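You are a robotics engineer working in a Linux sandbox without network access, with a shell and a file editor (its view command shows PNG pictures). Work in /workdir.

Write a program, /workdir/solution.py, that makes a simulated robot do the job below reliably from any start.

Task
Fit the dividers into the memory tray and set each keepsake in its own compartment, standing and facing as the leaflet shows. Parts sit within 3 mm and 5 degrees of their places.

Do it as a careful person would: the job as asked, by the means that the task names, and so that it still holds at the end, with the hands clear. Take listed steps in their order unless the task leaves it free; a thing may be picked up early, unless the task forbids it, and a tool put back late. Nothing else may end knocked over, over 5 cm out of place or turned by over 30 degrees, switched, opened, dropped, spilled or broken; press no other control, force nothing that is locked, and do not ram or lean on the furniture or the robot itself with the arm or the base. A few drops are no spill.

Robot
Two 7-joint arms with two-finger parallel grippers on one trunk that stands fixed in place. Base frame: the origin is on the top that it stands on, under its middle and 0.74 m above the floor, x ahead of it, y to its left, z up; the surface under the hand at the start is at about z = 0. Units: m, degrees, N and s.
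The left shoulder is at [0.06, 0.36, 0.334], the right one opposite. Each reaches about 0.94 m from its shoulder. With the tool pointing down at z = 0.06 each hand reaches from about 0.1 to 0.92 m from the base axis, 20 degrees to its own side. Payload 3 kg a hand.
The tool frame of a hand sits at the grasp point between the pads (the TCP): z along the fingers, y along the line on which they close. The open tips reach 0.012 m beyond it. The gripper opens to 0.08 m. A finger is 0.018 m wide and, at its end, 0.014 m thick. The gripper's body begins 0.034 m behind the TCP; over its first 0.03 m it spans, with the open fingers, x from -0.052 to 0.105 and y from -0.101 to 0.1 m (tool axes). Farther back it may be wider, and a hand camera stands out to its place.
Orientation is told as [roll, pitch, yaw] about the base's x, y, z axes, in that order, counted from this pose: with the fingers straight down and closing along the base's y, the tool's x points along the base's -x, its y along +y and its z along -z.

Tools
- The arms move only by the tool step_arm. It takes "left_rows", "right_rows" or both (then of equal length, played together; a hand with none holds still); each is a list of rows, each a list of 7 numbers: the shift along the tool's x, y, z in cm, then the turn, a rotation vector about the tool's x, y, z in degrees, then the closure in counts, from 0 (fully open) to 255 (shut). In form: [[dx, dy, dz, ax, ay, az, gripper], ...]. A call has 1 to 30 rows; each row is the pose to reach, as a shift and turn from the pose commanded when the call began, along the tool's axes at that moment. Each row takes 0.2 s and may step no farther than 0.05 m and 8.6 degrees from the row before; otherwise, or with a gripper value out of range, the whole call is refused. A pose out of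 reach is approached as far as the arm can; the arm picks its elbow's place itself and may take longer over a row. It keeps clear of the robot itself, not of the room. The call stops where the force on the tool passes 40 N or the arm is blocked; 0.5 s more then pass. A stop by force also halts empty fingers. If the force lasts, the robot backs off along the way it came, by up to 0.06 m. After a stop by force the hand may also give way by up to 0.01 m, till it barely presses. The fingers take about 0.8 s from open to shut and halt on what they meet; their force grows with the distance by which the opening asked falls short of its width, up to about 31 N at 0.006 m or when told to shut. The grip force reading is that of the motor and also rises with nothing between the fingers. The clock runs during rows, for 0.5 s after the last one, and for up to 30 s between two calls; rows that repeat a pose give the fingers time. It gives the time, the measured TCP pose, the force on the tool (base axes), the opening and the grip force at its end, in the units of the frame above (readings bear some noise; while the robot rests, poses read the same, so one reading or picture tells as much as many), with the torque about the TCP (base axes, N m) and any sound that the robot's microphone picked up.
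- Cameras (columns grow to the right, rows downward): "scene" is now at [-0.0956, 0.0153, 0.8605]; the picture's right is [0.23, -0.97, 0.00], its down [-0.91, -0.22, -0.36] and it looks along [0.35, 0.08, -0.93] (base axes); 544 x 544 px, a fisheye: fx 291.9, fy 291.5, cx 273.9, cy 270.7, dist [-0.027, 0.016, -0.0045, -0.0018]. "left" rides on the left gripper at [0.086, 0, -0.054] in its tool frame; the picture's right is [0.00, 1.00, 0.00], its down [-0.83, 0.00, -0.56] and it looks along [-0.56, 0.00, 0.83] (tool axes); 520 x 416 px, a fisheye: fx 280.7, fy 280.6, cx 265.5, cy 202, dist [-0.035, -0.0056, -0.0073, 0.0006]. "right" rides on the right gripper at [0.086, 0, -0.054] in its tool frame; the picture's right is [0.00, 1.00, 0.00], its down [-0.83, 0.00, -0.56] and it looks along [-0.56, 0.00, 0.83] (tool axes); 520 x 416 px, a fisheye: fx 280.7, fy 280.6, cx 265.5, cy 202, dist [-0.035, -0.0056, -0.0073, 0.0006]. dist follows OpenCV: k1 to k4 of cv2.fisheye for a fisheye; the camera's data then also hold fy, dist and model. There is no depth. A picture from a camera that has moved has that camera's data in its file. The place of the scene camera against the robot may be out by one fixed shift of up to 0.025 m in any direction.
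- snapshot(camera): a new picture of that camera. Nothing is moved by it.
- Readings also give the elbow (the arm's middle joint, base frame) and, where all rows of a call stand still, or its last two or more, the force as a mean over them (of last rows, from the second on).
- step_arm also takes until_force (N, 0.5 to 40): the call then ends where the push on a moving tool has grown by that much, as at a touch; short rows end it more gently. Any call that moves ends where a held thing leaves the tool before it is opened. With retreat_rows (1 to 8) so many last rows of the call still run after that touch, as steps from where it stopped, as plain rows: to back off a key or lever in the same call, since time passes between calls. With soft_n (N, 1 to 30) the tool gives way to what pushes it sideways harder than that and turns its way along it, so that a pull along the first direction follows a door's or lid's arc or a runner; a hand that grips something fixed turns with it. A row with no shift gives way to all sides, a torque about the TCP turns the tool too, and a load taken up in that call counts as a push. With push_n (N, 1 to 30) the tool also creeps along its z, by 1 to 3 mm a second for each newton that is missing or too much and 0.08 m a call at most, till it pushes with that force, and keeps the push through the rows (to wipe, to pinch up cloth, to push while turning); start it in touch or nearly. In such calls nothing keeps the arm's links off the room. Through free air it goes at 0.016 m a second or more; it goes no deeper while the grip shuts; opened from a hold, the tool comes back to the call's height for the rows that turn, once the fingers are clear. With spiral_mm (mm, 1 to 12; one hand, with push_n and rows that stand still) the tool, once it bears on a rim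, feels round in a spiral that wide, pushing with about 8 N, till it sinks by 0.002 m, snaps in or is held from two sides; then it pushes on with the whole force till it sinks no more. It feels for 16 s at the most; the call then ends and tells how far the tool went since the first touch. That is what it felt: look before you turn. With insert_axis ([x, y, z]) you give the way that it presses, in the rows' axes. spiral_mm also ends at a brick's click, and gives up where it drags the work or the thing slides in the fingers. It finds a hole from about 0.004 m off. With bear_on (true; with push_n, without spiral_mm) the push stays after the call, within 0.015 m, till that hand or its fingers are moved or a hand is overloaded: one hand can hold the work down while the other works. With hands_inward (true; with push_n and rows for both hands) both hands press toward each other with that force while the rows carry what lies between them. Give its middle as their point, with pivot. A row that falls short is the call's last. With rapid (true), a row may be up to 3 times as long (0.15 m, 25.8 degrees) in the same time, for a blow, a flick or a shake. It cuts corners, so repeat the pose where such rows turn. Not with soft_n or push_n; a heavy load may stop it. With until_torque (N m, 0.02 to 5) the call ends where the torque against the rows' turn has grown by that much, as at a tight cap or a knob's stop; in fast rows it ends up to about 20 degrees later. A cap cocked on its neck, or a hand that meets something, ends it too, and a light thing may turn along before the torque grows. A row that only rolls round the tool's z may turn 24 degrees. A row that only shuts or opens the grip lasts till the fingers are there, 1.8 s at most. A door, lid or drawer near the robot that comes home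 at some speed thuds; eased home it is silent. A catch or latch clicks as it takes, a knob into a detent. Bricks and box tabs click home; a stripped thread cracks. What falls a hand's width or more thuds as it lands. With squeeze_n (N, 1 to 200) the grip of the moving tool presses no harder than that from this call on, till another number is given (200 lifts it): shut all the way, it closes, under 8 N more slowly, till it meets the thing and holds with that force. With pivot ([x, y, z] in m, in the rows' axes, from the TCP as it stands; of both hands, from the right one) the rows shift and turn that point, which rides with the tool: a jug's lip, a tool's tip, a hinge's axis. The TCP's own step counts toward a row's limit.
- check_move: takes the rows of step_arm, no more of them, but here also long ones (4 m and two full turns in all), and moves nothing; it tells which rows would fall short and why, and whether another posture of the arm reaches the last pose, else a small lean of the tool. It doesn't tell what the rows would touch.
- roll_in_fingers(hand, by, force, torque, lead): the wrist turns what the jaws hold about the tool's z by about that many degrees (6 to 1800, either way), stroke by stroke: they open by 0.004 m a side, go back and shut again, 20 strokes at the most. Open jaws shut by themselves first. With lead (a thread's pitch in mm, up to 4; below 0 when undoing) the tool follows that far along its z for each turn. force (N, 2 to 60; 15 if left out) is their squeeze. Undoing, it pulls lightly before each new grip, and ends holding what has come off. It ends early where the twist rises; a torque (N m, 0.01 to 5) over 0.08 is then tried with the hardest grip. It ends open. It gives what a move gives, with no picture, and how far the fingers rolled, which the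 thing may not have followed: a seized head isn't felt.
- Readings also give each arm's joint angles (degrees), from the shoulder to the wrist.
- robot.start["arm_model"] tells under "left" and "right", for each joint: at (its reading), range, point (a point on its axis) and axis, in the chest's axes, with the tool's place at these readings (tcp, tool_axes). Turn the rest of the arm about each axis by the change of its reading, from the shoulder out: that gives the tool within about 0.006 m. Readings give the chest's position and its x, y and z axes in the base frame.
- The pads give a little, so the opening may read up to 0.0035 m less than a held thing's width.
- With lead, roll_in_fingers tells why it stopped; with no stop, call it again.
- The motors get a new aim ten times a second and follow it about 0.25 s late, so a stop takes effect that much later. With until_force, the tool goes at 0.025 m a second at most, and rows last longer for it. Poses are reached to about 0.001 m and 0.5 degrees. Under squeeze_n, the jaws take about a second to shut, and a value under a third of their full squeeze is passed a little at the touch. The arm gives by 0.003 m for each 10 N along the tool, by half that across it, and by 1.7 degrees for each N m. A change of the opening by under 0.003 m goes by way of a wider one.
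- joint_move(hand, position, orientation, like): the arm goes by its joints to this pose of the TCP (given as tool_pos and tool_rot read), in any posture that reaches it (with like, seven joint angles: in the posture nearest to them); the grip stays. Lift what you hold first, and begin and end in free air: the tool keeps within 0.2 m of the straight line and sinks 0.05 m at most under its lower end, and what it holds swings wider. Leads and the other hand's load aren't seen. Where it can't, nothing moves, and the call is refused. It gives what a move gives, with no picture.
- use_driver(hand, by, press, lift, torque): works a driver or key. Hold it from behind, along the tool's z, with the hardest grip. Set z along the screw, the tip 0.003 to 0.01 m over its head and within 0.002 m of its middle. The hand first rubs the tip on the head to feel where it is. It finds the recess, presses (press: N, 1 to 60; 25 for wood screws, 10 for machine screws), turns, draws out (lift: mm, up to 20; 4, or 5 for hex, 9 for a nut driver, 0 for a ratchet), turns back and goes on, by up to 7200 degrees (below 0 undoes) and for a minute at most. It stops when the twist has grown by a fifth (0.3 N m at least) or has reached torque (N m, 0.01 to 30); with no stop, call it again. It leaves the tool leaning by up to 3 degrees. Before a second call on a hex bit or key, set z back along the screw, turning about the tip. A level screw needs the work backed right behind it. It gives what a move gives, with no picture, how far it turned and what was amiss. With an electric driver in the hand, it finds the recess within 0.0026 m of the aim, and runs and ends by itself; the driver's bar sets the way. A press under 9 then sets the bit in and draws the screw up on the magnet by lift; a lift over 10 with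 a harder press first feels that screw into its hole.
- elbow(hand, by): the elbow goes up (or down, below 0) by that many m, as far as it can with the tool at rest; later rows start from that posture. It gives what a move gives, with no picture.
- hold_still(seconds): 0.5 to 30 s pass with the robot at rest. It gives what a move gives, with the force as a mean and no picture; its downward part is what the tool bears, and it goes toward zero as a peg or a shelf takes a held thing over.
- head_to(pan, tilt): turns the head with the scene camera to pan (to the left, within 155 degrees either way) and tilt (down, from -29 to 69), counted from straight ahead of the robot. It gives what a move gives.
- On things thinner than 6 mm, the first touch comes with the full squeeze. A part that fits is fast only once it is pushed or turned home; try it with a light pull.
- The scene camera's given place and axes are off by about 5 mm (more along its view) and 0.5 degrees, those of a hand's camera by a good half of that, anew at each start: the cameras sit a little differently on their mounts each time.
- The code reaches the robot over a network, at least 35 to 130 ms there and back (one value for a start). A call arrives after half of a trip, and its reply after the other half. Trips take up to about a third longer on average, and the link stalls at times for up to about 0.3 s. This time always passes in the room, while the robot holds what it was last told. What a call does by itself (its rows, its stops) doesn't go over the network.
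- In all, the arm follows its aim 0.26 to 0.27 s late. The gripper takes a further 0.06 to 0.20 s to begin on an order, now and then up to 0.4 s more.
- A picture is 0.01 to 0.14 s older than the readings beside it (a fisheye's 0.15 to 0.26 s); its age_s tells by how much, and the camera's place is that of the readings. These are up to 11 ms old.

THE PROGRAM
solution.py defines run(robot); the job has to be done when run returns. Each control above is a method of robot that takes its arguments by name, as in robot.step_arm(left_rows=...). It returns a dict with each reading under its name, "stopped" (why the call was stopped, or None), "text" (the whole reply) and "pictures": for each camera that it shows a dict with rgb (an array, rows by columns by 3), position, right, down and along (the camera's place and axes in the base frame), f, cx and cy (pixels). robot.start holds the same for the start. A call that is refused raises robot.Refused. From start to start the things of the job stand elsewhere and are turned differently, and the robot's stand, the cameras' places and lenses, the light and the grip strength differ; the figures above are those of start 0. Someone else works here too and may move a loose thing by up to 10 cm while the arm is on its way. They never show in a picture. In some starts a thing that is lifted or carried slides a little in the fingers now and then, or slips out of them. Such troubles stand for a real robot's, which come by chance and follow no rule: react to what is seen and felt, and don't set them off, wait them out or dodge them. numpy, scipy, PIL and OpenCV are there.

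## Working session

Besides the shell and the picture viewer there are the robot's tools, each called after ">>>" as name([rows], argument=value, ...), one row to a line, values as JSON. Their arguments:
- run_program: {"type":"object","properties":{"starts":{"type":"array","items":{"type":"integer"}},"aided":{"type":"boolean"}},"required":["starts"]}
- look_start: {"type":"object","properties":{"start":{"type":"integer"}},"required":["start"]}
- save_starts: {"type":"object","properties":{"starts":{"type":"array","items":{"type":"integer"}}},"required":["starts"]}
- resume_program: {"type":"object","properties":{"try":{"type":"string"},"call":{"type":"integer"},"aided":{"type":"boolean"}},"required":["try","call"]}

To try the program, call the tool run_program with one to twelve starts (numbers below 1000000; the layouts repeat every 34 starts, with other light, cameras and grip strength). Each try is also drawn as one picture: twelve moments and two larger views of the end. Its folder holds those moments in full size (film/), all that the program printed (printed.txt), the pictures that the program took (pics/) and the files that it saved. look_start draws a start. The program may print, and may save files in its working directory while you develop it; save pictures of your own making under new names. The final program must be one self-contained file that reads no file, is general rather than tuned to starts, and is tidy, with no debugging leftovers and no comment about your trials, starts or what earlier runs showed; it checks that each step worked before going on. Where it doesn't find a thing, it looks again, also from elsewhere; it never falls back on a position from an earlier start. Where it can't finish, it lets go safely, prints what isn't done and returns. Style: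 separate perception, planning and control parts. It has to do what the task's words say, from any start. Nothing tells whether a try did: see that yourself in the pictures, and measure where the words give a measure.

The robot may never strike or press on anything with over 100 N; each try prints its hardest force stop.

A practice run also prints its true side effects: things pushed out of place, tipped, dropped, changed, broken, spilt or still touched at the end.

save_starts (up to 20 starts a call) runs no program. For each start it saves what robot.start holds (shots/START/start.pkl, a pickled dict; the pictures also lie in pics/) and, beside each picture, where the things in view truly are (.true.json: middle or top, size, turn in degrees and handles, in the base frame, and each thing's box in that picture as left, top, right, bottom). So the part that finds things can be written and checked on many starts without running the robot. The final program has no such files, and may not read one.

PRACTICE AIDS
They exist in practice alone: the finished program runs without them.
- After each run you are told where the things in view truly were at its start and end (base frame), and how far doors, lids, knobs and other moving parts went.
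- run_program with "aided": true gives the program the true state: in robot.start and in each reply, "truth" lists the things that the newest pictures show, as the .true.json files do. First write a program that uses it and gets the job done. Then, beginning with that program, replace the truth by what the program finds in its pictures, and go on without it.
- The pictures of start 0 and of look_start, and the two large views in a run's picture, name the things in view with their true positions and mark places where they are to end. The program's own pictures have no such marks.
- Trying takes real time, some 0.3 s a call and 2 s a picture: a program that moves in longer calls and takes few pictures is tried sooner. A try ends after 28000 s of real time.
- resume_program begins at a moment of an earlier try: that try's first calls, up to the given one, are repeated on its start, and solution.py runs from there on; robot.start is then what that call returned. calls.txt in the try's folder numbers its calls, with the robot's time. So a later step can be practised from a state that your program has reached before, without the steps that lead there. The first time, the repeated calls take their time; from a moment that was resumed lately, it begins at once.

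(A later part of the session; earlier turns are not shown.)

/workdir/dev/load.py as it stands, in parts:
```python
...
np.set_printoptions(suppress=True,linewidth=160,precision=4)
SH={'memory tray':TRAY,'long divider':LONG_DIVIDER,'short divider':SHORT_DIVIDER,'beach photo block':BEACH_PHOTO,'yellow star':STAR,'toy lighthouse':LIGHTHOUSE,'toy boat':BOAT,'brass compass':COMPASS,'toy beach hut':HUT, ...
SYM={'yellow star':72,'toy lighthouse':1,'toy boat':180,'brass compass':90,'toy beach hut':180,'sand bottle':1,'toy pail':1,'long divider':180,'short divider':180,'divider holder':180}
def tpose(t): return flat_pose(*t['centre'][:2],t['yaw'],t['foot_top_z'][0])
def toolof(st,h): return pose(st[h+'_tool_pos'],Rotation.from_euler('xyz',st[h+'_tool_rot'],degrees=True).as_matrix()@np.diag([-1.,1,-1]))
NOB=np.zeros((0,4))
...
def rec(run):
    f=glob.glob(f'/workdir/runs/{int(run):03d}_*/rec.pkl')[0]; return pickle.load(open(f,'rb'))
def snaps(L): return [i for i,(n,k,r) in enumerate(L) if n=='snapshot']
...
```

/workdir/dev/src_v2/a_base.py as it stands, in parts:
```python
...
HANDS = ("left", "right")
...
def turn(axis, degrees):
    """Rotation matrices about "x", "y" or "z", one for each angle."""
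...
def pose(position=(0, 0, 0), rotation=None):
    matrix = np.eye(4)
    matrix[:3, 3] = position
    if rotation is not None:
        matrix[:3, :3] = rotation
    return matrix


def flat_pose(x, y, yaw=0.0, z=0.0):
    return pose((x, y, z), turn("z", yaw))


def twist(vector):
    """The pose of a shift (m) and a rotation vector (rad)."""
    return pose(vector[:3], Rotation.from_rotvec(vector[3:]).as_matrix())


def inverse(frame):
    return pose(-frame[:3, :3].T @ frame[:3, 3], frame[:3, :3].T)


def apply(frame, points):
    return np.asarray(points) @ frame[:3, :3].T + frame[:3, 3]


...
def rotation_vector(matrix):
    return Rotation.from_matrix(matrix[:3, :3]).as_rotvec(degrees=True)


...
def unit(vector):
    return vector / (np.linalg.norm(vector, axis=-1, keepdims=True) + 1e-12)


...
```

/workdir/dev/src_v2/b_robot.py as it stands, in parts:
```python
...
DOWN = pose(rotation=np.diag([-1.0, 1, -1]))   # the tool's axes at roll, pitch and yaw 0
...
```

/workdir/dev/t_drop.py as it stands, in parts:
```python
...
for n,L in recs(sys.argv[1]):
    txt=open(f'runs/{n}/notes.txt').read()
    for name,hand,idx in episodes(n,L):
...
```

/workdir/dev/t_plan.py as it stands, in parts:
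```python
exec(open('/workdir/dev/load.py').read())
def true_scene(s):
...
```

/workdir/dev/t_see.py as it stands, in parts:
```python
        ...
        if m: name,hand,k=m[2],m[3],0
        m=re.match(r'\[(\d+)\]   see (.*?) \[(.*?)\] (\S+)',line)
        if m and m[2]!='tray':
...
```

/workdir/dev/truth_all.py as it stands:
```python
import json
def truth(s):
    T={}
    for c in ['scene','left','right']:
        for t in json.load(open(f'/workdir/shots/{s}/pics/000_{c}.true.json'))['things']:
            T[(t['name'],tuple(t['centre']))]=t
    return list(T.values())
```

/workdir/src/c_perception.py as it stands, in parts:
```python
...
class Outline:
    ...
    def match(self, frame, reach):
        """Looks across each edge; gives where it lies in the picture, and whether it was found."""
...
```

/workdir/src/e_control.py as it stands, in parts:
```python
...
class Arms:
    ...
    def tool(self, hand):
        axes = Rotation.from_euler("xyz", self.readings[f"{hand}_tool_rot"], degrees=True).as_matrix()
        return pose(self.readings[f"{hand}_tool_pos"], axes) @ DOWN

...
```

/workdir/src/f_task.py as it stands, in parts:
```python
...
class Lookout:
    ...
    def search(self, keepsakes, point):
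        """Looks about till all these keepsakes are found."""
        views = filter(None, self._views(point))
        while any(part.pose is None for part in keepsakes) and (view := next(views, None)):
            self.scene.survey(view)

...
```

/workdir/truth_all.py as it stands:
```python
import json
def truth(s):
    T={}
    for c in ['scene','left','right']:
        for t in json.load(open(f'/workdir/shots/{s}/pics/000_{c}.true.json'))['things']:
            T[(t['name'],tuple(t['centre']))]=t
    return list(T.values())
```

```bash
cd /workdir; export OMP_NUM_THREADS=1 OPENBLAS_NUM_THREADS=1; cat > dev/t_div.py <<'E'
exec(open('/workdir/dev/load.py').read())
import re
for d in sorted(glob.glob(f'runs/{sys.argv[1]}*')):
    L=pickle.load(open(d+'/rec.pkl','rb')); out=[]; 
    for l in open(d+'/notes.txt'):
        m=re.match(r'\[(\d+)\] (.*)',l)
        if not m: continue
        i,t=int(m.group(1)),m.group(2)
        if re.match(r'(long|short) divider (left|right)',t): out.append('\n   '+t[0].upper()+f'[{i}] '+t.split()[2][0]+' x'+re.search(r' x=(\S+),',t).group(1)+'/'+t.split()[-1]+('' if 'True' in t else ' stage'))
        elif re.match(r'  see \w+ divider',t):
            p=np.array(re.search(r'\[(.*?)\]',t).group(1).split(),float); yaw=float(t.split(']')[1].split()[0])
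            T=[x for x in L[i][2]['truth'] if x['name'] in('long divider','short divider')]
            if not T: continue
            x=min(T,key=lambda x:np.linalg.norm(np.array(x['centre'][:2])*1000-p[:2])); e=(p[:2]-np.array(x['centre'][:2])*1000)@turn('z',yaw)[:2,:2]
            out.append(f'({e[0]:.1f},{e[1]:.1f})')
        elif t.startswith('   over'): out.append('o')
        elif t.startswith('   home'): out.append('h')
        elif re.match(r'  error \w+ divider',t): out.append('E'+re.sub(r' +',' ',t.split('divider')[1]))
        elif re.match(r'\w+ divider:',t): out.append('!'+t.split(':')[1][:16])
    s=' '.join(out).replace('o o','oo').replace('oo oo','oooo').replace('h h','hh')
    print(d[5:],'\n'.join(x[:170] for x in s.split('\n')[:int(sys.argv[2])]))
    del L
E
python dev/t_div.py 020 9
```

```text
020_start34 
   L[41] l x0/0 (-0.9,-0.2) (-8.1,-0.5) oo hh hh h E [-3.4 -0.4 10.9] [0. 5.2 0.2] 0.88 
   L[92] r x0/0 (15.2,0.5) (12.4,0.6) oooo oooo hh hh h E [-1.1 -0.3 10.4] [0. 5.5 0.4] 0.83 
   L[164] r x0/0 (-20.8,-0.8) (-30.0,-0.5) oooo oo hh hh h E [ 5.1 5.7 17.9] [-0. 6. 0.] 0.75 
   L[228] r x0/0 (-44.8,0.2) (-44.9,0.3) oooo oo hh hh h E [-0.7 -1. 3.8] [-0. 7.5 0.1] 0.72 
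   L[295] r x0/0 (-30.0,-0.4) ! it lies otherwi 
   L[298] r x0/0 (-38.2,-0.8) (-48.4,-0.4) oo hh hh h E [-1.2 -0.9 6.6] [-0. 7.1 0. ] 0.73 
   L[344] r x0/0 (-37.6,-0.4) (-45.7,-0.4) oooo oooo oo ! it doesn't find oo hh hh h E [-0.2 -0.3 7.5] [0. 6.6 0.3] 0.75 
   L[438] r x0/0 (-54.4,-0.7) (-53.4,-0.6) oooo hh hh h E [-1.4 -0.2 7.2] [0. 7. 0.1] 0.73 
020_start35 
   L[37] l x-40/0 (-0.4,0.3) (-0.4,0.1) oo hh hh E [-0. 0. -0.8] [ 0. -0.5 -0.4] 0.95 
   L[84] l x0/0 (1.7,-0.4) (-0.3,0.0) oo h E [-0.3 -0.1 -0.8] [ 0. -0. 0.] 0.93 
   S[121] r x-62/15 (0.8,0.4) (1.6,0.2) oo h E [ 0.3 -0.3 -8. ] [-0. -0.6 -0.1] 0.98 
   S[157] r x-62/15 (-0.1,0.8) (1.7,1.0) oo h E [ 0.3 -0.6 -7. ] [ 0. -0.3 -0.1] 0.94 
   S[190] l x-8/0 (-0.3,0.2) (-0.1,0.0) oo h E [-0.1 0.1 0.2] [-0. -0.2 0. ] 0.95
020_start36 
   L[96] l x93/0 (4.9,0.4) (2.1,0.4) oooo h E [-1.2 0.4 -3.5] [-0. 2. 0.2] 0.53 E [-0.3 -0.1 0.3] [-0. -0.4 0.1] 0.86 
   L[149] r x-93/15 (12.7,4.9) ! the arm can't r 
   L[153] l x40/15 (4.9,-0.0) (9.1,0.1) oo h E [-0.8 0.4 11.7] [-0. 5.1 0.1] 0.78 
   L[193] r x0/0 (-13.5,-2.0) (-9.6,-1.6) oo o hh hh h E [ 0.9 -0.8 16.2] [ 0. -4.6 0.7] 0.83 
   L[245] r x0/0 (-7.2,1.6) (-2.3,2.4) ! the hand didn't ! the hand was st ! the arm can't r E [-0.3 0.1 9. ] [0. 1.2 0. ] 0.47 E [-0.8 0.4 5.2] [0. 4.7 0.1] 0.54 E [-2.8
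   S[323] r x-62/15 (7.2,4.1) (8.5,3.6) o ! it can't be mad ! it can't be mad o ! it can't be mad 
   S[386] l x-8/0 (0.2,0.4) (0.8,0.2) oo hh hh h E [-1.6 2. 13.6] [ 0.1 6.6 -1. ] 0.92 
   S[444] r x-8/0 (24.5,4.1) (26.8,2.7) ! it lies otherwi 
020_start37 
   L[39] l x0/0 (-1.7,0.1) (0.8,0.1) oo h E [ 0.2 -0.2 -0.3] [0. 0.1 0. ] 0.94 
   L[72] r x-40/0 (0.4,0.8) (2.4,0.8) oooo oo h E [ 0.5 -0.1 0.3] [-0. 0.3 -0.1] 0.85 
   S[130] r x-62/0 ! the right arm d 
   S[137] r x-62/0 (1.7,0.5) ! the arm can't r 
   S[141] r x62/0 (-0.9,-0.3) ! the arm can't r 
   S[147] r x-62/15 (2.1,0.6) (2.3,0.5) oo h E [-0.3 0.1 -0.7] [ 0. 0.4 -0. ] 1.0 
   S[180] r x-8/0 (0.1,0.5) (-0.1,0.7) oo h E [-0. -0.1 0.8] [-0. -0.1 -0. ] 0.98 
   S[215] r x-8/0 (0.8,0.4) (3.1,0.1) oooo o ! it doesn't find oooo o ! it doesn't find oooo oooo o ! it doesn't find 
020_start38 
   L[37] l x0/0 (-0.2,0.4) (1.6,0.7) oooo oo hh hh h E [ 3.5 2.7 12.8] [ 0.1 -8.3 1.7] 0.82 
   L[111] r x0/0 (-6.6,0.5) (-3.3,0.4) oooo oooo o hh hh h E [-0.7 -1.2 14.1] [-0. 6. 0.1] 0.89 
   L[193] r x0/0 (6.9,-0.1) (2.6,-0.4) oo hh hh h E [-4.2 -1.7 13.1] [-0. 6.2 0.2] 0.89 
   L[239] r x0/0 (0.4,-0.2) (0.1,-0.2) oo hh hh h E [-1.8 -1. 13.6] [-0. 7. 0.6] 0.88 
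   L[285] r x0/0 (-0.1,-0.1) (-0.6,-0.3) oooo hh hh h E [-0.5 -0.5 14.3] [-0. 6.3 0. ] 0.85 
   L[340] r x0/0 (0.1,-0.3) (-1.5,-0.4) oooo o hh hh h E [-0.7 -0.7 1.1] [-0. 0.1 0.1] 0.94 
   L[401] l x0/0 (1.0,-0.3) (-1.8,-0.4) oo h E [ 2.4 -1.3 11. ] [ 0. -7.1 0.8] 0.84 
   L[440] r x0/0 (-12.7,0.8) (-15.8,0.6) oooo oo o ! it doesn't find oooo oo o ! it doesn't find oooo o ! it doesn't find E [-2.9 -2.6 13.9] [-0. 5.8 0.7] 0.86 
020_start39 
   L[40] l x0/0 (0.8,0.1) (-2.9,-0.1) oooo oo o hh hh h E [-1.5 -0.5 12.8] [ 0. 7.1 -0.9] 0.89 
   L[113] r x0/0 (-12.0,-0.6) (-13.9,-0.5) oooo oo hh hh h E [5.4 0.9 9.7] [ 0. -6.5 0.3] 0.85 
   L[176] r x0/0 (6.5,0.2) (9.7,0.3) oooo o ! it doesn't find oooo oooo oo hh hh h E [4.4 1.9 9.9] [ 0. -5.7 0.1] 0.83 
   L[298] r x0/0 (3.3,0.8) (4.1,0.8) oooo oo hh hh h E [ 0.9 0.2 10.9] [ 0. -5.1 0.4] 0.85 
   L[365] r x0/0 (0.9,0.6) (-0.7,0.7) oooo h E [ 0.7 1.8 -5.3] [ 0. 0.1 -0.1] 0.73 
   L[405] l x40/0 (6.7,0.8) (6.6,0.7) oo h E [-0.1 0.1 -0.2] [-0. 0.2 -0.1] 0.88 
   S[444] l x-62/15 (-1.4,0.4) (-1.9,-0.0) oooo oo o h E [-0. -0. -0.5] [-0. 0.4 -0. ] 0.98 
   S[514] l x-8/0 (0.2,-0.1) (0.1,-0.4) oo h E [0.4 0. 0.2] [ 0. 0.1 -0. ] 0.93 
020_start40 
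   L[33] l x0/0 (0.7,-0.6) (-0.1,-0.6) oooo oo h E [-0.8 -0. -3.6] [-0. 2.5 -0. ] 0.55 
   L[89] l x-93/30 (-0.6,-0.6) (-2.2,-0.3) oo h E [-0.4 0.1 0.3] [-0. 0.2 -0. ] 0.78 
   S[130] l x-62/30 (-2.1,-0.2) (-1.3,-0.4) ! it can't be mad ! it can't be mad ! it can't be mad 
   S[167] l x-8/0 (-0.4,-0.4) (-0.3,-0.3) oo hh E [-0. 0.1 -0.8] [ 0. -0. 0.] 0.98 
   S[208] l x-62/30 (-1.9,-0.3) (-1.2,-0.3) oo h E [0.3 1. 2.5] [ 0. 0.4 -0. ] 0.94 
   S[250] r x-8/0 (0.1,0.5) (0.3,0.4) oooo h E [0. 0.1 0.1] [-0. 0.1 0. ] 0.93 
   S[292] l x-62/30 (-1.2,0.1) (-2.4,-0.1) oooo o hh hh h E [0.1 1. 2.2] [-0. -0.9 0.5] 0.97 
   S[359] r x-8/0 (0.4,-0.4) (0.4,-0.2) oo h E [0.4 1.6 3.7] [-0. -0.2 -0. ] 0.96 
020_start44 
   L[83] r x0/0 (2.1,-0.2) (0.2,0.1) oooo hh hh h E [ 2.9 0.4 11.8] [ 0. -5.4 0. ] 0.96 
   L[138] l x0/0 (-13.6,0.2) (-12.3,-0.0) oooo o ! it doesn't find oooo o ! it doesn't find oooo oo o ! it doesn't find 
   L[276] l x0/0 (-1.3,0.3) (-0.6,0.4) oooo h E [ 0.5 0.1 -0.1] [-0. -0.2 0. ] 0.94 
   L[317] r x0/0 (1.4,0.3) (5.7,0.7) oo o h E [ 0.1 -1.6 11.2] [-0. -5.4 -0.7] 0.85 
   L[358] l x0/0 (-19.3,0.0) ! it lies otherwi 
   L[361] l x0/0 (-16.0,0.0) (-14.5,0.0) oooo o ! it doesn't find oooo o ! it doesn't find oooo oo o hh hh h E [ 2. 0.7 11.1] [-0. 5.5 0.1] 0.84 
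   L[500] l x0/0 (0.0,0.0) (-1.4,0.1) oo h E [ 0.1 0. -0.7] [-0. 0.4 -0.3] 0.94 
   S[529] r x-8/0 (0.3,0.3) (-0.2,0.2) oo h E [-0.1 0.1 -0.7] [0. 0.1 0. ] 0.99 
020_start45 
   L[61] l x0/0 (1.4,0.4) (-2.3,0.5) oo o h E [-0. 1. 0.9] [-0. -0. -0.] 0.85 
   L[106] l x0/0 (1.2,-0.4) (1.8,-0.3) oooo oo o h E [ 0.5 -0.1 -4.1] [-0. -0.1 -1.5] 0.58 
   S[174] r x-62/15 (2.1,0.0) (2.3,-0.1) oooo h E [-0.1 0.1 -0.5] [ 0. 0.4 -0. ] 1.0 
   S[216] l x-8/0 (0.0,0.0) (-0.2,-0.3) oo h E [ 0.1 0. -0.6] [ 0. -0.2 -0. ] 0.98 
   S[256] l x-8/0 (-0.4,-0.5) (-1.3,-0.4) oooo oooo oo ! it doesn't find oo h E [-0.1 -0.1 -0.8] [ 0. -0.1 -0. ] 0.99
020_start49 
   L[41] l x0/0 (-1.5,-0.3) (0.4,-0.1) oo o h E [-0.4 0.4 -9.6] [ 0. 1.1 -0.7] 0.8 
   L[85] l x93/15 (0.1,0.9) (0.4,0.6) oo h E [-0.3 -0.2 -0.4] [0. 0.1 0. ] 0.9 
   S[125] l x-62/15 (-1.8,-0.0) (0.0,-0.2) oo o hh hh h E [ 2.8 0.6 14.2] [-0. -6.1 -0.1] 0.98 
   S[185] r x-8/0 (-1.0,-0.4) (-1.3,-0.3) oo o h E [ 0.1 -0.1 0.1] [-0. 0. -0.] 0.99 
   S[221] l x-62/15 (-0.8,-0.4) (-0.8,-0.2) oooo h E [0.1 0.1 0.4] [ 0. -0.2 -0. ] 0.91 
   S[275] l x-62/0 (-0.8,0.1) (-0.8,-0.1) oo h E [ 0. 0.1 -1. ] [ 0. 0. -0.] 0.99
020_start50 
   L[68] l x0/0 (0.6,-0.0) (-0.2,-0.3) oo h E [ 0.8 0.8 -2.4] [ 0. -0.1 -0. ] 0.9 
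   L[105] l x0/0 (-2.3,0.5) (-6.9,0.5) oooo o ! it doesn't find oooo o ! it doesn't find oooo oo o ! it doesn't find 
   L[243] l x0/0 (-0.7,-0.3) (-0.6,-0.3) oooo oooo h E [-0.1 0. -1.1] [-0. 0.3 -0.3] 0.89 
   S[302] l x-62/15 (1.2,0.4) (0.8,0.2) oo h E [-0. -0.1 -0.4] [-0. -0.3 -0. ] 0.97 
   S[335] l x-62/15 (2.0,-0.6) (2.2,-0.7) oo h E [ 0.1 -0.5 -0.8] [ 0. 0. -0.] 0.99 
   S[369] l x-8/0 (0.3,-0.1) (0.1,0.2) oooo h E [ 0. 0.1 -0.6] [ 0. -0.1 -0.1] 0.95
020_start62 
   L[42] l x0/0 (0.6,-0.0) (0.5,-0.0) oooo o hh hh h E [ 0.6 -1.3 10.3] [-0. -5.2 -0.1] 0.88 
   L[106] r x0/0 (-6.4,-0.8) (-7.2,-0.7) oooo o ! it doesn't find oooo oo hh hh h E [ 1.3 0.4 10.4] [ 0. -5.1 -0.1] 0.85 
   L[209] r x0/0 (1.8,1.0) (1.4,1.5) oooo oo o ! it doesn't find oooo hh hh h E [ 0.7 0.1 -9.9] [ 0. -3.2 0. ] 0.46 E [ 1.1 0.3 -13.6] [ 0. -5. 0.] 0.5 E [ 1.1 0.1 -9.8] 
```

```bash
cd /workdir; export OMP_NUM_THREADS=1 OPENBLAS_NUM_THREADS=1; cat > dev/t_ins.py <<'E'
exec(open('/workdir/dev/load.py').read())
import re
d=glob.glob(f'runs/{sys.argv[1]}*')[0]; a,b=map(int,sys.argv[2:4]); L=pickle.load(open(d+'/rec.pkl','rb'))
notes={}
for l in open(d+'/notes.txt'):
    m=re.match(r'\[(\d+)\] (.*)',l)
    if m and 'stop:' not in l: notes.setdefault(int(m.group(1)),[]).append(re.sub(r' +',' ',m.group(2)))
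st={}; tray=None
for i,(n,k,r) in enumerate(L[:b+1]):
    if not isinstance(r,dict): continue
    st.update(r); T=r.get('truth') or []
    tray=([t for t in T if t['name']=='memory tray'] or [tray])[0]
    if i<a or i not in notes: continue
    h=min(HANDS,key=lambda h:st[h+'_tool_pos'][2]); tool=toolof(st,h)
    D=[t for t in T if t['name'] in('long divider','short divider')]; s=''
    if D:
        t=min(D,key=lambda t:np.linalg.norm(np.array(t['centre'])-tool[:3,3]))
        rel=apply(inverse(tool),t['centre'])*1000
        tr=apply(inverse(flat_pose(*tray['centre'][:2],tray['yaw'])),t['centre'])*1000
        s=f"tool {rel.round(1)} tray {tr.round(1)} tilt {t['tilt']} T {np.array(tray['centre'][:2])*1000}"
    print(i,s.replace('  ',' '),'|',' ; '.join(notes[i])[:110])
E
python dev/t_ins.py 020_start62 42 106;  python dev/t_ins.py 020_start38 239 285
```

```text
42 tool [ 22.  36.4 686.9] tray [-289.  -3.  18.] tilt 0 T [336. 110.] | long divider left 4.5 True Grip(width=4, tips=11, angle=0, x=0, y=0, cost=0) 0
46 tool [-2.2 0.2 85.7] tray [-338. 113.  18.] tilt 0 T [336. 110.] |  see long divider [448.8 448.6 6. ] 112.74 c3.1 v0.93 e0.98
49 tool [-0.7 0.2 33.1] tray [-338. 113.  18.] tilt 0 T [336. 110.] |  see long divider [448.8 448.5 6. ] 112.75 c3.1 v0.87 e0.98
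53 tool [-1.4 0.2 11.6] tray [-337. 113.  18.] tilt 0 T [336. 110.] |  gripped 0.0036 4 [-0. -0.7 -0.6]
60 tool [-1.1 -0.1 11.8] tray [ 1. 31. 96.] tilt 0 T [336. 110.] |  tray [335.9 110. ] -89.98 0.95 ;  held [ 0.1 -0. -0. ] [0. 0.1 0. ] 0.83 0.85
63 tool [-1.2 0.1 11. ] tray [ 1. 31. 56.] tilt 2 T [336. 110.] |  tray [336.1 109.9] -89.96 0.95 ;  held [ 0.1 -0. 0. ] [ 0. 0.1 -0. ] 0.88 0.9
64 tool [-0.7 0. 11.5] tray [ 2. 31. 54.] tilt 2 T [336. 110.] |  over [ 1.6 -0.1 27.7 1.4 -0.3 36.1] [-0.8 -0.3 0.8] [-0.01 0.02 0.02]
65 tool [-0.8 -0.3 11.8] tray [ 2. 31. 46.] tilt 2 T [336. 110.] |  in [ 1.5 0.2 20. 1.3 0. 28.4] [ 0.6 0.4 -0.8] [-0.03 0.02 0.03]
66 tool [-0.8 -0.2 11.9] tray [ 1. 31. 46.] tilt 2 T [336. 110.] |  over [ 0.5 0.1 20.1 0.3 -0.1 28.5] [ 0.2 -0.7 -0.1] [-0.03 0. 0. ]
67 tool [-1.7 -0.6 11.7] tray [ 2. 31. 43.] tilt 1 T [336. 110.] |  in [ 0.2 0.5 20.2 0.2 0.4 22. ] [-2.3 -0.5 1.4] [-0.01 -0.17 0.01]
70 tool [-1.7 0.4 11.8] tray [ 1. 32. 56.] tilt 2 T [336. 110.] |  tray [336. 110.2] -89.96 0.94 ;  held [1.1 0. 1.6] [-0. 3.1 0. ] 0.79 0.82
72 tool [-1.6 -0.2 11.8] tray [ 3. 32. 56.] tilt 5 T [336. 110.] |  over [ 1.1 0.4 28.3 0.9 2. 36.5] [-0.5 0.1 0.5] [ 0.01 -0.01 -0.03]
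73 tool [-1.3 -0.5 11. ] tray [ 3. 32. 49.] tilt 5 T [336. 110.] |  in [ 1.4 0.9 21. 1.3 2. 28.3] [ 4.3 -0.9 2. ] [-0.02 0.14 0.01]
76 tool [-1.5 -0.2 11.9] tray [ 2. 32. 57.] tilt 5 T [336. 110.] |  tray [335.9 110.3] -89.93 0.93 ;  held [1.1 0. 1.5] [-0. 3.2 0. ] 0.8 0.8
78 tool [-1.4 -0.3 11.8] tray [ 3. 32. 55.] tilt 5 T [336. 110.] |  over [ 1.4 1.7 27.5 1.3 1. 35.3] [-0.2 0.2 0.1] [ 0.02 -0.03 -0.04]
79 tool [-1.1 -0.4 11.5] tray [ 3. 31. 48.] tilt 5 T [336. 110.] |  in [ 1.7 0.8 20.3 1.6 0.1 28.1] [-0.5 0.1 0.4] [ 0.02 -0.01 -0.01]
81 tool [-1.7 0. 12. ] tray [ 3. 33. 48.] tilt 5 T [336. 111.] |  over [ 0.1 2. 20.7 -0. 2.1 28.5] [ 3.8 -1.1 0.1] [-0.02 -0.04 0.1 ]
82 tool [-0.9 0. 11.4] tray [ 3. 33. 44.] tilt 3 T [336. 112.] |  in [-0.6 2. 20. -0.6 2.1 20.3] [ 0.2 -0.9 0.3] [ 0.02 0.02 -0.02]
84 tool [-1.4 0.4 11.2] tray [ 4. 33. 34.] tilt 5 T [336. 112.] |  home [-0. 2.3 9.8 -0. 1.1 10.1] [ 2.3 -0.2 0.3] [-0. -0.05 0. ]
87 tool [-1.7 0.1 11. ] tray [ 5. 32. 34.] tilt 6 T [336. 113.] |  home [-0.3 0.5 9.4 -0.3 1.5 10.1] [-0.1 0.1 1. ] [-0. -0.07 -0.02]
90 tool [-1.6 -0.3 10.9] tray [ 5. 32. 34.] tilt 6 T [336. 113.] |  home [-0.4 0.9 10.4 -0.4 1.9 8.9] [ 0.9 -0.7 0. ] [ 0.03 -0.04 -0.04]
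93 tool [-1.7 -0.1 11. ] tray [ 5. 32. 34.] tilt 6 T [336. 113.] |  home [-0.3 1.6 9.6 -0.3 0.8 9.9] [ 0.9 -0.1 1. ] [-0.03 0.02 -0.01]
96 tool [-1.8 0. 11. ] tray [ 5. 32. 34.] tilt 6 T [336. 113.] |  home [-0.4 1.5 9.1 -0.4 0.7 10.3] [ 0. 0.2 -0.8] [-0.01 -0.03 0.02]
106 tool [-46.4  2.2 134. ] tray [ 6. 31. 34.] tilt 6 T [336. 113.] |  tray [335.2 112.9] -89.75 0.91 ;  error long divider [ 0.6 -1.3 10.3] [-0. -5.2 -0.1] 0.88 ; long divider rig
239 tool [-43.1  2.9 133.1] tray [-5.3 30.6 34. ] tilt 6 T [372. 211.] |  tray [371.6 210.5] 171.56 0.87 ;  error long divider [-4.2 -1.7 13.1] [-0. 6.2 0.2] 0.89 ; long divider right
242 tool [ 2.9 1. 87. ] tray [-5.3 30.6 34. ] tilt 6 T [372. 211.] |  see long divider [372.6 180.3 23.1] 171.4 c0.9 v0.86 e0.77
245 tool [-2.4 0.1 46.9] tray [-5.3 30.6 34. ] tilt 6 T [372. 211.] |  see long divider [372.9 180.2 23.1] 171.53 c1.2 v0.85 e0.87
249 tool [ 0. -0.3 12.2] tray [-5.3 30.6 34. ] tilt 6 T [372. 211.] |  gripped 0.0034 4 [ 1.2 0.5 -0. ]
255 tool [-0.9 -0. 12.7] tray [ 1.6 31.5 95. ] tilt 1 T [372. 211.] |  tray [372. 210.4] 171.59 0.95 ;  held [-3. 0. 3.1] [-0. -2. 0.] 0.88 0.88
258 tool [-0.4 -0.2 12.4] tray [-5.4 31.5 57. ] tilt 0 T [372. 211.] |  tray [372. 210.2] 171.53 0.94 ;  held [-4.5 0. 5.1] [-0. -3.1 0. ] 0.77 0.84
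260 tool [-0.5 -0.3 12.2] tray [-4.5 31.7 58. ] tilt 1 T [372. 211.] |  over [ 0.9 -0.1 28.2 0.8 0.6 35.8] [-0.2 -0.1 -0.4] [ 0.01 -0.03 -0.02]
261 tool [-0.3 -0.1 12.1] tray [-3.3 30.8 51. ] tilt 1 T [372. 211.] |  in [ 2.3 -1.1 21.1 2.2 -0.4 28.7] [0.5 1.1 0.1] [-0.02 -0.02 -0.02]
263 tool [-0.5 -0.1 11.9] tray [-5.4 31.5 50. ] tilt 1 T [372. 211.] |  over [-0.1 -0.5 19.9 -0.2 0.2 27.5] [-0.7 -0.3 0. ] [-0. 0.03 -0.01]
264 tool [-0.8 -0.3 12.6] tray [-4.5 31.7 45. ] tilt 3 T [372. 211.] |  in [ 0.1 -0.1 19.4 0.1 0.2 19. ] [ 0.5 0.5 -0.5] [0.02 0.03 0. ]
266 tool [-0.7 -0.3 12.6] tray [-4.5 31.7 34. ] tilt 5 T [372. 211.] |  home [ 0.1 -0.2 9. 0.1 0.5 7.3] [0.8 0.2 1.5] [-0. 0.16 0. ]
269 tool [-0.6 0. 12.3] tray [-4.5 31.7 34. ] tilt 6 T [372. 211.] |  home [ 0.4 0.6 7.9 0.4 -0.9 8. ] [-0.2 -0. 0.3] [-0. 0.01 -0.03]
272 tool [ 0.3 -0.1 12.4] tray [-5.3 30.6 34. ] tilt 6 T [372. 210.] |  home [ 0.4 -0.4 7.1 0.3 -0.1 9. ] [0.1 0.7 0.2] [-0.02 0.11 0. ]
275 tool [ 0.3 0. 12.4] tray [-6.4 31.4 34. ] tilt 6 T [372. 210.] |  home [-0.9 0.5 8. -0.9 0.7 8.1] [-0.2 -0.8 0.4] [ 0.01 -0.08 0. ]
278 tool [-0.7 0.3 12.3] tray [-5.4 31.5 34. ] tilt 6 T [372. 210.] |  home [-1. 0.1 7.9 -1. 0.5 8. ] [-0.5 -0.4 -0.1] [0.01 0.03 0.01]
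285 tool [-44.2  2.5 132.9] tray [-4.3 30.7 34. ] tilt 6 T [372. 210.] |  tray [371.7 210.3] 171.58 0.88 ;  error long divider [-1.8 -1. 13.6] [-0. 7. 0.6] 0.88 ; long divider right 1
```

```bash
cd /workdir; export OMP_NUM_THREADS=1 OPENBLAS_NUM_THREADS=1; cat > dev/t_tol.py <<'E'
exec(open('/workdir/dev/load.py').read())
import re
rows=[]
for d in sorted(glob.glob(f'runs/{sys.argv[1]}*')):
    L=pickle.load(open(d+'/rec.pkl','rb')); notes={}
    for l in open(d+'/notes.txt'):
        m=re.match(r'\[(\d+)\]\s+(over|in|home|held) (.*)',l)
        if m: notes[int(m.group(1))]=(m.group(2),[np.array(x.split(),float) for x in re.findall(r'\[(.*?)\]',m.group(3))])
    st={}; tray=None; prev=None
    for i,(n,k,r) in enumerate(L):
        if not isinstance(r,dict): continue
        st.update(r); T=r.get('truth') or []
        tray=([t for t in T if t['name']=='memory tray'] or [tray])[0]
        if i not in notes or notes[i][0] not in('over','in'): continue
        h=min(HANDS,key=lambda h:st[h+'_tool_pos'][2]); tool=toolof(st,h)
        D=[t for t in T if t['name'] in('long divider','short divider')]
        if not D: prev=None; continue
        t=min(D,key=lambda t:np.linalg.norm(np.array(t['centre'])-tool[:3,3]))
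        ax=-unit(tool[:3,0]*[1,1,0]); along=(np.array(t['centre'])-tray['centre'])@ax*1000
        cur=(along,t['tilt'],t['centre'][2]*1000,notes[i][1])
        if notes[i][0]=='in' and prev:
            ends,f,M=notes[i][1]; end=int(prev[3][0][2]<24)
            rows.append((d[10:],i,t['name'][0],end,prev[0],along,prev[1],t['tilt'],prev[2],t['centre'][2]*1000,ends[1+3*end],ends[0],M[1],f[2]))
        prev=cur if notes[i][0]=='over' else None
    del L
pickle.dump(rows,open('/tmp/tol.pkl','wb'))
E
python dev/t_tol.py 020; python - <<'E'
import pickle,numpy as np
R=pickle.load(open('/tmp/tol.pkl','rb'))
for kind in 'ls':
  for end in (0,1):
    S=[r for r in R if r[2]==kind and r[3]==end and r[6] in (2,3)]
    print(kind,end,len(S))
    for lo in np.arange(-6.5,6,1):
        B=[r for r in S if lo<=(r[4]+r[5])/2<lo+1]
        if B: print(f'  along {lo+.5:+.0f}:',' '.join(f"{r[10]:+.1f}{'X' if abs(r[12])>0.1 else ''}" for r in sorted(B,key=lambda r:r[10]))[:200])
E
```

```text
l 0 113
  along -6: -1.4 -1.2X -1.1X +2.7X
  along -5: -1.8X -1.4 -1.2X -0.8X -0.6X -0.5X +0.3X +0.4X +0.8X +1.7X +2.1X
  along -4: -2.2X -0.1 +0.9X
  along -3: -2.8X -2.2X -0.7 -0.2 +0.5X
  along -2: -0.4X +0.5 +1.5X +2.0X
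  along -1: -1.0 -0.4X +0.7X
  along +0: -1.0 -0.5X +0.4X +0.8X +1.9X
  along +1: -2.2 -1.2 -0.1 -0.1 +0.5 +0.7 +0.8 +0.8 +1.0
  along +2: -0.8 -0.0 +0.2 +0.3 +0.3 +0.4 +0.4 +0.5
  along +3: -0.3 -0.1 +0.6 +1.7X
l 1 44
  along -4: -0.1
  along -1: -1.1X -0.7 -0.3 +0.1 +0.4 +1.6
  along +0: -0.5 -0.5X -0.4 -0.4 -0.3 -0.1 -0.1 +0.7 +0.9X +1.1X
  along +1: -0.5 +0.4X +0.5X +1.2X
  along +2: -0.2
s 0 60
  along -3: -0.5 +0.1
  along -2: -0.6 -0.4X -0.2X +0.3 +0.7
  along -1: -2.1 -0.7 -0.5 -0.2 -0.2 -0.0 +0.0 +0.0 +0.1 +0.1X +0.6
  along +0: -1.0 -0.8 -0.8 -0.7 -0.4 -0.1 -0.0 +0.0 +0.1 +0.1 +0.1 +0.1 +0.3 +0.7 +1.2 +1.2X +1.4X +1.9X +2.2X +2.3
  along +1: -1.4 -1.3 -0.9 -0.9 -0.6 -0.5 -0.4 -0.1 +0.2 +0.3 +0.4 +0.4 +0.7 +1.4X
  along +2: -1.5X -1.4X -0.9 -0.1 +0.2 +0.3
  along +3: -0.3 +0.2
s 1 42
  along -2: -0.2 +1.9
  along -1: -1.4 -1.3X -0.6 -0.5 -0.5 -0.2X -0.2 -0.1X +0.1 +0.1 +0.2 +0.3 +0.3 +0.3X +0.5X +0.7X +0.9X +1.7 +1.8
  along +0: -1.6X -1.1X -0.8 -0.3 -0.2 -0.1 +0.2 +0.2 +0.2 +0.3 +0.4X +0.4 +0.6 +1.1X +1.2 +1.7X
  along +1: -0.5 -0.1 -0.1X +0.1
  along +2: +3.1X
```

```bash
cd /workdir; export OMP_NUM_THREADS=1 OPENBLAS_NUM_THREADS=1; python - <<'E'
exec(open('/workdir/dev/load.py').read())
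L=pickle.load(open('runs/020_start34/rec.pkl','rb'))
st={}; cmd=None
for i,(n,k,r) in enumerate(L[:146]):
    if not isinstance(r,dict): continue
    before=toolof(st,'right') if st else None
    st.update(r)
    if i<104 or n!='step_arm': continue
    row=np.array(k['right_rows'][-1]); now=toolof(st,'right'); d=inverse(before)@now
    print(i,len(k['right_rows']),'asked',(row[:3]*10).round(1),row[3:6].round(2),'got',(d[:3,3]*1000).round(1),rotation_vector(d).round(2),'pos',(now[:3,3]*1000).round(1),st['right_tool_rot'],'S' if r['stopped'] else '')
print(L[113][2].keys()); print(L[113][2]['text'][:900])
E
```

```text
104 4 asked [ -5.3   0.1 -41.2] [-0.02 -0.   -0.2 ] got [ -5.7   0.7 -42. ] [-0.01 -0.   -0.1 ] pos [352.4 120.4 118.9] [-0.1, -5.2, 90.3] 
106 3 asked [-0.  0. -0.] [ 0. -0. -0.] got [ 0.7 -1.1 -0.4] [-0.1 -0.3  0.1] pos [353.7 124.8 108.4] [-0.1, -0.1, 90.2] 
109 4 asked [ 2.1  0.3 40.4] [-0.   -1.78 -0.02] got [-0.7  1.5 39.9] [-0.1 -1.7  0. ] pos [352.3 125.6  68.5] [0.0, -1.8, 90.2] 
111 3 asked [-1.   0.   1.8] [-0.    0.08 -0.02] got [0.  0.3 1.5] [0.  0.1 0. ] pos [352.  125.6  67. ] [0.0, -1.7, 90.2] 
112 3 asked [ 1. -1.  1.] [0. 0. 0.] got [ 1.7 -1.6  0.9] [0. 0. 0.] pos [353.6 123.9  66. ] [0.0, -1.7, 90.2] 
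113 9 asked [0.2 0.  8. ] [ 0.  0. -0.] got [ 1.  -1.5  9.1] [0. 0. 0.] pos [355.1 123.2  56.9] [0.0, -1.7, 90.2] 
114 3 asked [ 1.  0. -0.] [-0.  0.  0.] got [-0.1  1.1  0.1] [0. 0. 0.] pos [354.  123.3  56.8] [0.0, -1.7, 90.2] 
115 3 asked [ 0.  0. -1.] [0. 0. 0.] got [ 1.1  0.2 -0.9] [0. 0. 0.] pos [353.8 122.2  57.7] [0.0, -1.7, 90.2] 
116 5 asked [-0.6  0.   4. ] [ 0.    1.82 -0.  ] got [-1.3 -0.1  2.7] [0.  1.4 0.1] pos [353.9 123.6  55. ] [0.0, -0.3, 90.1] 
117 5 asked [  0.   0. -15.] [0. 0. 0.] got [  0.2  -1.  -13.4] [-0.   0.4 -0. ] pos [354.9 123.3  68.4] [0.0, 0.1, 90.1] 
118 3 asked [0.8 0.4 1.1] [-0.   -1.82 -0.2 ] got [0.7 0.6 0.6] [ 0.  -1.8 -0. ] pos [354.3 122.6  67.8] [0.0, -1.7, 90.1] 
120 3 asked [-0.9  0.   2. ] [-0.    0.13 -0.01] got [0.1 0.1 2.2] [0.  0.1 0. ] pos [354.2 122.6  65.6] [0.0, -1.6, 90.1] 
121 3 asked [-2.  2.  0.] [-0.  -0.  -0.5] got [-2.6  1.8  0.2] [-0.01  0.   -0.5 ] pos [352.4 125.2  65.5] [0.0, -1.6, 90.6] 
122 9 asked [0.2 0.  8. ] [-0.  0.  0.] got [0.2 0.8 8.3] [-0.  -0.1 -0. ] pos [351.6 125.2  57.2] [0.0, -1.7, 90.6] 
123 3 asked [ 1.  0. -0.] [ 0.  0. -0.] got [ 1.  -0.1 -0. ] [0.  0.1 0. ] pos [351.7 124.2  57.2] [0.0, -1.6, 90.6] 
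124 3 asked [ 1. -2. -1.] [0. 0. 0.] got [ 1.5 -2.6 -2.3] [0. 0. 0.] pos [354.3 122.7  59.5] [0.0, -1.6, 90.6] 
125 5 asked [-0.7 -0.   4. ] [-0.    1.82 -0.  ] got [-1.3 -0.6  4.7] [-0.   1.4 -0.3] pos [354.9 124.1  54.8] [0.0, -0.2, 90.9] 
126 5 asked [  0.1   0.  -15. ] [0. 0. 0.] got [  0.    0.2 -14.6] [ 0.   0.5 -0. ] pos [354.7 124.   69.4] [0.0, 0.3, 90.9] 
127 3 asked [ 0.8 -0.9  1.1] [ 0.   -1.82  0.41] got [ 1.3 -1.   1.1] [ 0.  -1.7  0.4] pos [355.7 122.7  68.3] [0.0, -1.4, 90.5] 
129 3 asked [-1.2 -0.1  1.9] [-0.    0.05 -0.04] got [-0.8 -0.1  2.3] [0. 0. 0.] pos [355.8 123.6  66. ] [0.0, -1.4, 90.5] 
130 3 asked [-1.  2.  0.] [0.  0.  0.5] got [-1.9  2.1 -0.1] [0.01 0.   0.5 ] pos [353.7 125.5  66.1] [0.0, -1.4, 90.0] 
131 9 asked [0.2 0.  8. ] [-0.  0.  0.] got [-0.1  0.9  7.2] [0. 0. 0.] pos [352.8 125.8  58.9] [0.0, -1.4, 90.0] 
132 3 asked [ 1. -0. -0.] [-0.  0. -0.] got [ 0.9 -0.1 -0.2] [0. 0. 0.] pos [352.9 124.9  59.1] [0.0, -1.4, 90.0] 
133 3 asked [ 1. -1.  1.] [0. 0. 0.] got [ 0.7 -1.9  1.3] [0. 0. 0.] pos [354.8 124.2  57.8] [0.0, -1.4, 90.0] 
134 5 asked [-0.7  0.   4. ] [0.   1.82 0.  ] got [-0.4  0.3  3.7] [0.1 1.  0.1] pos [354.5 124.7  54.1] [-0.1, -0.4, 89.9] 
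135 5 asked [  0.1   0.  -15. ] [0. 0. 0.] got [  0.2   0.3 -14.2] [-0.1  0.5 -0.1] pos [354.2 124.4  68.3] [0.0, 0.1, 90.0] 
136 3 asked [0.8 1.3 1.1] [-0.01 -1.82 -0.61] got [1.  0.8 0.5] [-0.01 -1.5  -0.5 ] pos [353.4 123.4  67.8] [0.0, -1.4, 90.5] 
138 3 asked [-0.8 -0.1  1.3] [0.   0.03 0.05] got [-1.  -0.   1.9] [0. 0. 0.] pos [353.4 124.4  65.9] [0.0, -1.4, 90.5] 
139 3 asked [ 0.  0. -1.] [0. 0. 0.] got [ 0.2  0.2 -1.2] [0. 0. 0.] pos [353.2 124.2  67.1] [0.0, -1.4, 90.5] 
140 9 asked [0.2 0.  8. ] [ 0.  0. -0.] got [ 0.  -0.1  8.4] [0. 0. 0.] pos [353.3 124.4  58.7] [0.0, -1.4, 90.5] 
141 3 asked [ 1.  0. -0.] [-0.  0.  0.] got [ 0.9  1.3 -0. ] [0. 0. 0.] pos [352.  123.5  58.7] [0.0, -1.4, 90.5] 
142 3 asked [ 0. -1.  0.] [0. 0. 0.] got [ 0.1 -1.2  0.3] [0. 0. 0.] pos [353.2 123.4  58.4] [0.0, -1.4, 90.5] 
143 5 asked [-0.7 -0.   4. ] [-0.    1.82 -0.  ] got [-0.9 -0.7  3.4] [0.  1.5 0.2] pos [353.9 124.4  55. ] [0.0, 0.1, 90.3] 
144 16 asked [-0.1 -0.  23. ] [-0. -0. -0.] got [-0.  -0.4 11.2] [-0.  -0.2 -0.1] pos [354.3 124.4  43.8] [0.0, -0.1, 90.4] S
dict_keys(['stopped', 'text', 't', 'left_tool_pos', 'left_tool_rot', 'left_force', 'left_moment', 'left_grip_width', 'left_grasp_force', 'left_joint angles', 'left_elbow', 'right_tool_pos', 'right_tool_rot', 'right_force', 'right_moment', 'right_grip_width', 'right_grasp_force', 'right_joint angles', 'right_elbow', "right joints allow a turn about the tool's z of", 'chest position', 'chest axes', 'head pan, tilt', 'truth', 'pictures'])
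t: 192.8
left_tool_pos: [0.3527, 0.3601, 0.7056]
left_tool_rot: [0.2, 0.0, -0.1]
left_force: [-0.3, 0.1, 0.1]
left_moment: [-0.02, -0.02, 0.01]
left_grip_width: 0.0088
left_grasp_force: 0.2
left_joint angles: [-0.1, -29.9, 0.2, 89.9, -0.2, 120.1, -0.2]
left_elbow: [-0.0264, 0.3619, 0.6494]
right_tool_pos: [0.3551, 0.1232, 0.0569]
right_tool_rot: [0.0, -1.7, 90.2]
right_force: [1.1, -0.6, 1.1]
right_moment: [-0.01, 0.0, 0.0]
right_grip_width: 0.0035
right_grasp_force: 37.3
right_joint angles: [56.0, 29.6, 2.4, 124.0, -0.6, 25.0, -31.6]
right_elbow: [0.1815, -0.1704, 0.5671]
right joints allow a turn about the tool's z of: [190.0, -220.0]
chest position: [0.0, -0.0001, 0.3339]
chest axes: [[1.0, 0.0, 0.0], [0.0, 1.0, 0.0], [0.0, 0.0, 1.0]]
head pan, tilt: [0.0, 68.8]
```

```bash
cd /workdir; export OMP_NUM_THREADS=1 OPENBLAS_NUM_THREADS=1; cat > dev/t_err.py <<'E'
exec(open('/workdir/dev/load.py').read())
D=[]
for run in ('020_start34','020_start38','020_start44'):
  L=pickle.load(open(f'runs/{run}/rec.pkl','rb')); st={}; cmd={}; last={}
  for i,(n,k,r) in enumerate(L):
    if not isinstance(r,dict): continue
    st.update(r)
    if n=='joint_move':
        h=k['hand']; cmd[h]=pose(k['position'],Rotation.from_euler('xyz',k['orientation'],degrees=True).as_matrix())@DOWN; last[h]=None
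    elif n=='step_arm':
        h=[h for h in HANDS if h+'_rows' in k][0]; row=np.array(k[h+'_rows'][-1]); now=toolof(st,h)
        if h not in cmd: continue
        if r['stopped'] or 'push_n' in k: cmd.pop(h); last[h]=None; continue
        cmd[h]=cmd[h]@twist(np.r_[row[:3]/100,np.radians(row[3:6])])
        e=(now-cmd[h])[:3,3]*1000; free=np.linalg.norm(st[h+'_force'])<2 and np.linalg.norm(st[h+'_moment'])<0.1
        if last.get(h) is not None and free and np.abs(e).max()<6: D.append((last[h][0],e,np.linalg.norm(row[:3])*10,np.linalg.norm(row[3:6]),len(k[h+'_rows']),last[h][1],'until_force' in k))
        last[h]=(e,(last[h][1]+1 if last.get(h) else 0)) if free else None
  del L
a=np.array([d[0] for d in D]); b=np.array([d[1] for d in D]); size=np.array([d[2] for d in D]); rot=np.array([d[3] for d in D]); age=np.array([d[5] for d in D]); uf=np.array([d[6] for d in D])
print(len(D),'std',b.std(0),'mean',b.mean(0))
for name,m in (('zero',(size<0.05)&(rot<.05)),('<1.5',(size>=0.05)&(size<1.5)),('1.5-4',(size>=1.5)&(size<4)),('4-12',(size>=4)&(size<12)),('>12',size>=12),('uf',uf),('age0',age==0),('age1-2',(age>0)&(age<3)),('age3-6',(age>2)&(age<7)),('age>6',age>6)):
    print(name,m.sum(),'std',b[m].std(0).round(2),'diff',(b-a)[m].std(0).round(2),'corr',[round(np.corrcoef(a[m,j],b[m,j])[0,1],2) for j in range(3)])
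m=(size>=4)&(size<12); print(np.histogram((b-a)[m][:,:2].ravel(),np.arange(-2.6,2.7,0.2))[0])
m=(size>=0.05)&(size<1.5); print(np.histogram((b-a)[m][:,:2].ravel(),np.arange(-2.6,2.7,0.2))[0])
E
python dev/t_err.py
```

```text
1204 std [0.6146 0.6591 0.6399] mean [-0.0356 -0.0154 -0.0145]
zero 69 std [0.44 0.52 0.65] diff [0.16 0.15 0.14] corr [np.float64(0.94), np.float64(0.96), np.float64(0.98)]
<1.5 295 std [0.56 0.61 0.56] diff [0.44 0.41 0.45] corr [np.float64(0.71), np.float64(0.77), np.float64(0.69)]
1.5-4 223 std [0.66 0.74 0.6 ] diff [0.52 0.55 0.52] corr [np.float64(0.72), np.float64(0.75), np.float64(0.66)]
4-12 229 std [0.49 0.49 0.54] diff [0.61 0.54 0.6 ] corr [np.float64(0.27), np.float64(0.53), np.float64(0.47)]
>12 376 std [0.72 0.76 0.77] diff [0.83 0.84 0.85] corr [np.float64(0.09), np.float64(0.2), np.float64(0.22)]
uf 251 std [0.46 0.53 0.53] diff [0.72 0.66 0.66] corr [np.float64(0.11), np.float64(0.36), np.float64(0.27)]
age0 272 std [0.65 0.72 0.65] diff [0.66 0.73 0.73] corr [np.float64(0.29), np.float64(0.29), np.float64(0.25)]
age1-2 431 std [0.61 0.64 0.63] diff [0.52 0.53 0.54] corr [np.float64(0.68), np.float64(0.7), np.float64(0.65)]
age3-6 452 std [0.6  0.65 0.63] diff [0.69 0.61 0.63] corr [np.float64(0.3), np.float64(0.54), np.float64(0.45)]
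age>6 49 std [0.46 0.51 0.7 ] diff [0.59 0.53 0.69] corr [np.float64(0.31), np.float64(0.52), np.float64(0.48)]
[ 0  0  0  0  2  1  7 15 13 18 28 56 84 66 61 40 30 19  8  5  2  1  1  0  0  0]
[  0   0   0   0   0   1   3   7  14  18  33  61 173 141  60  31  21  10  14   2   1   0   0   0   0   0]
```

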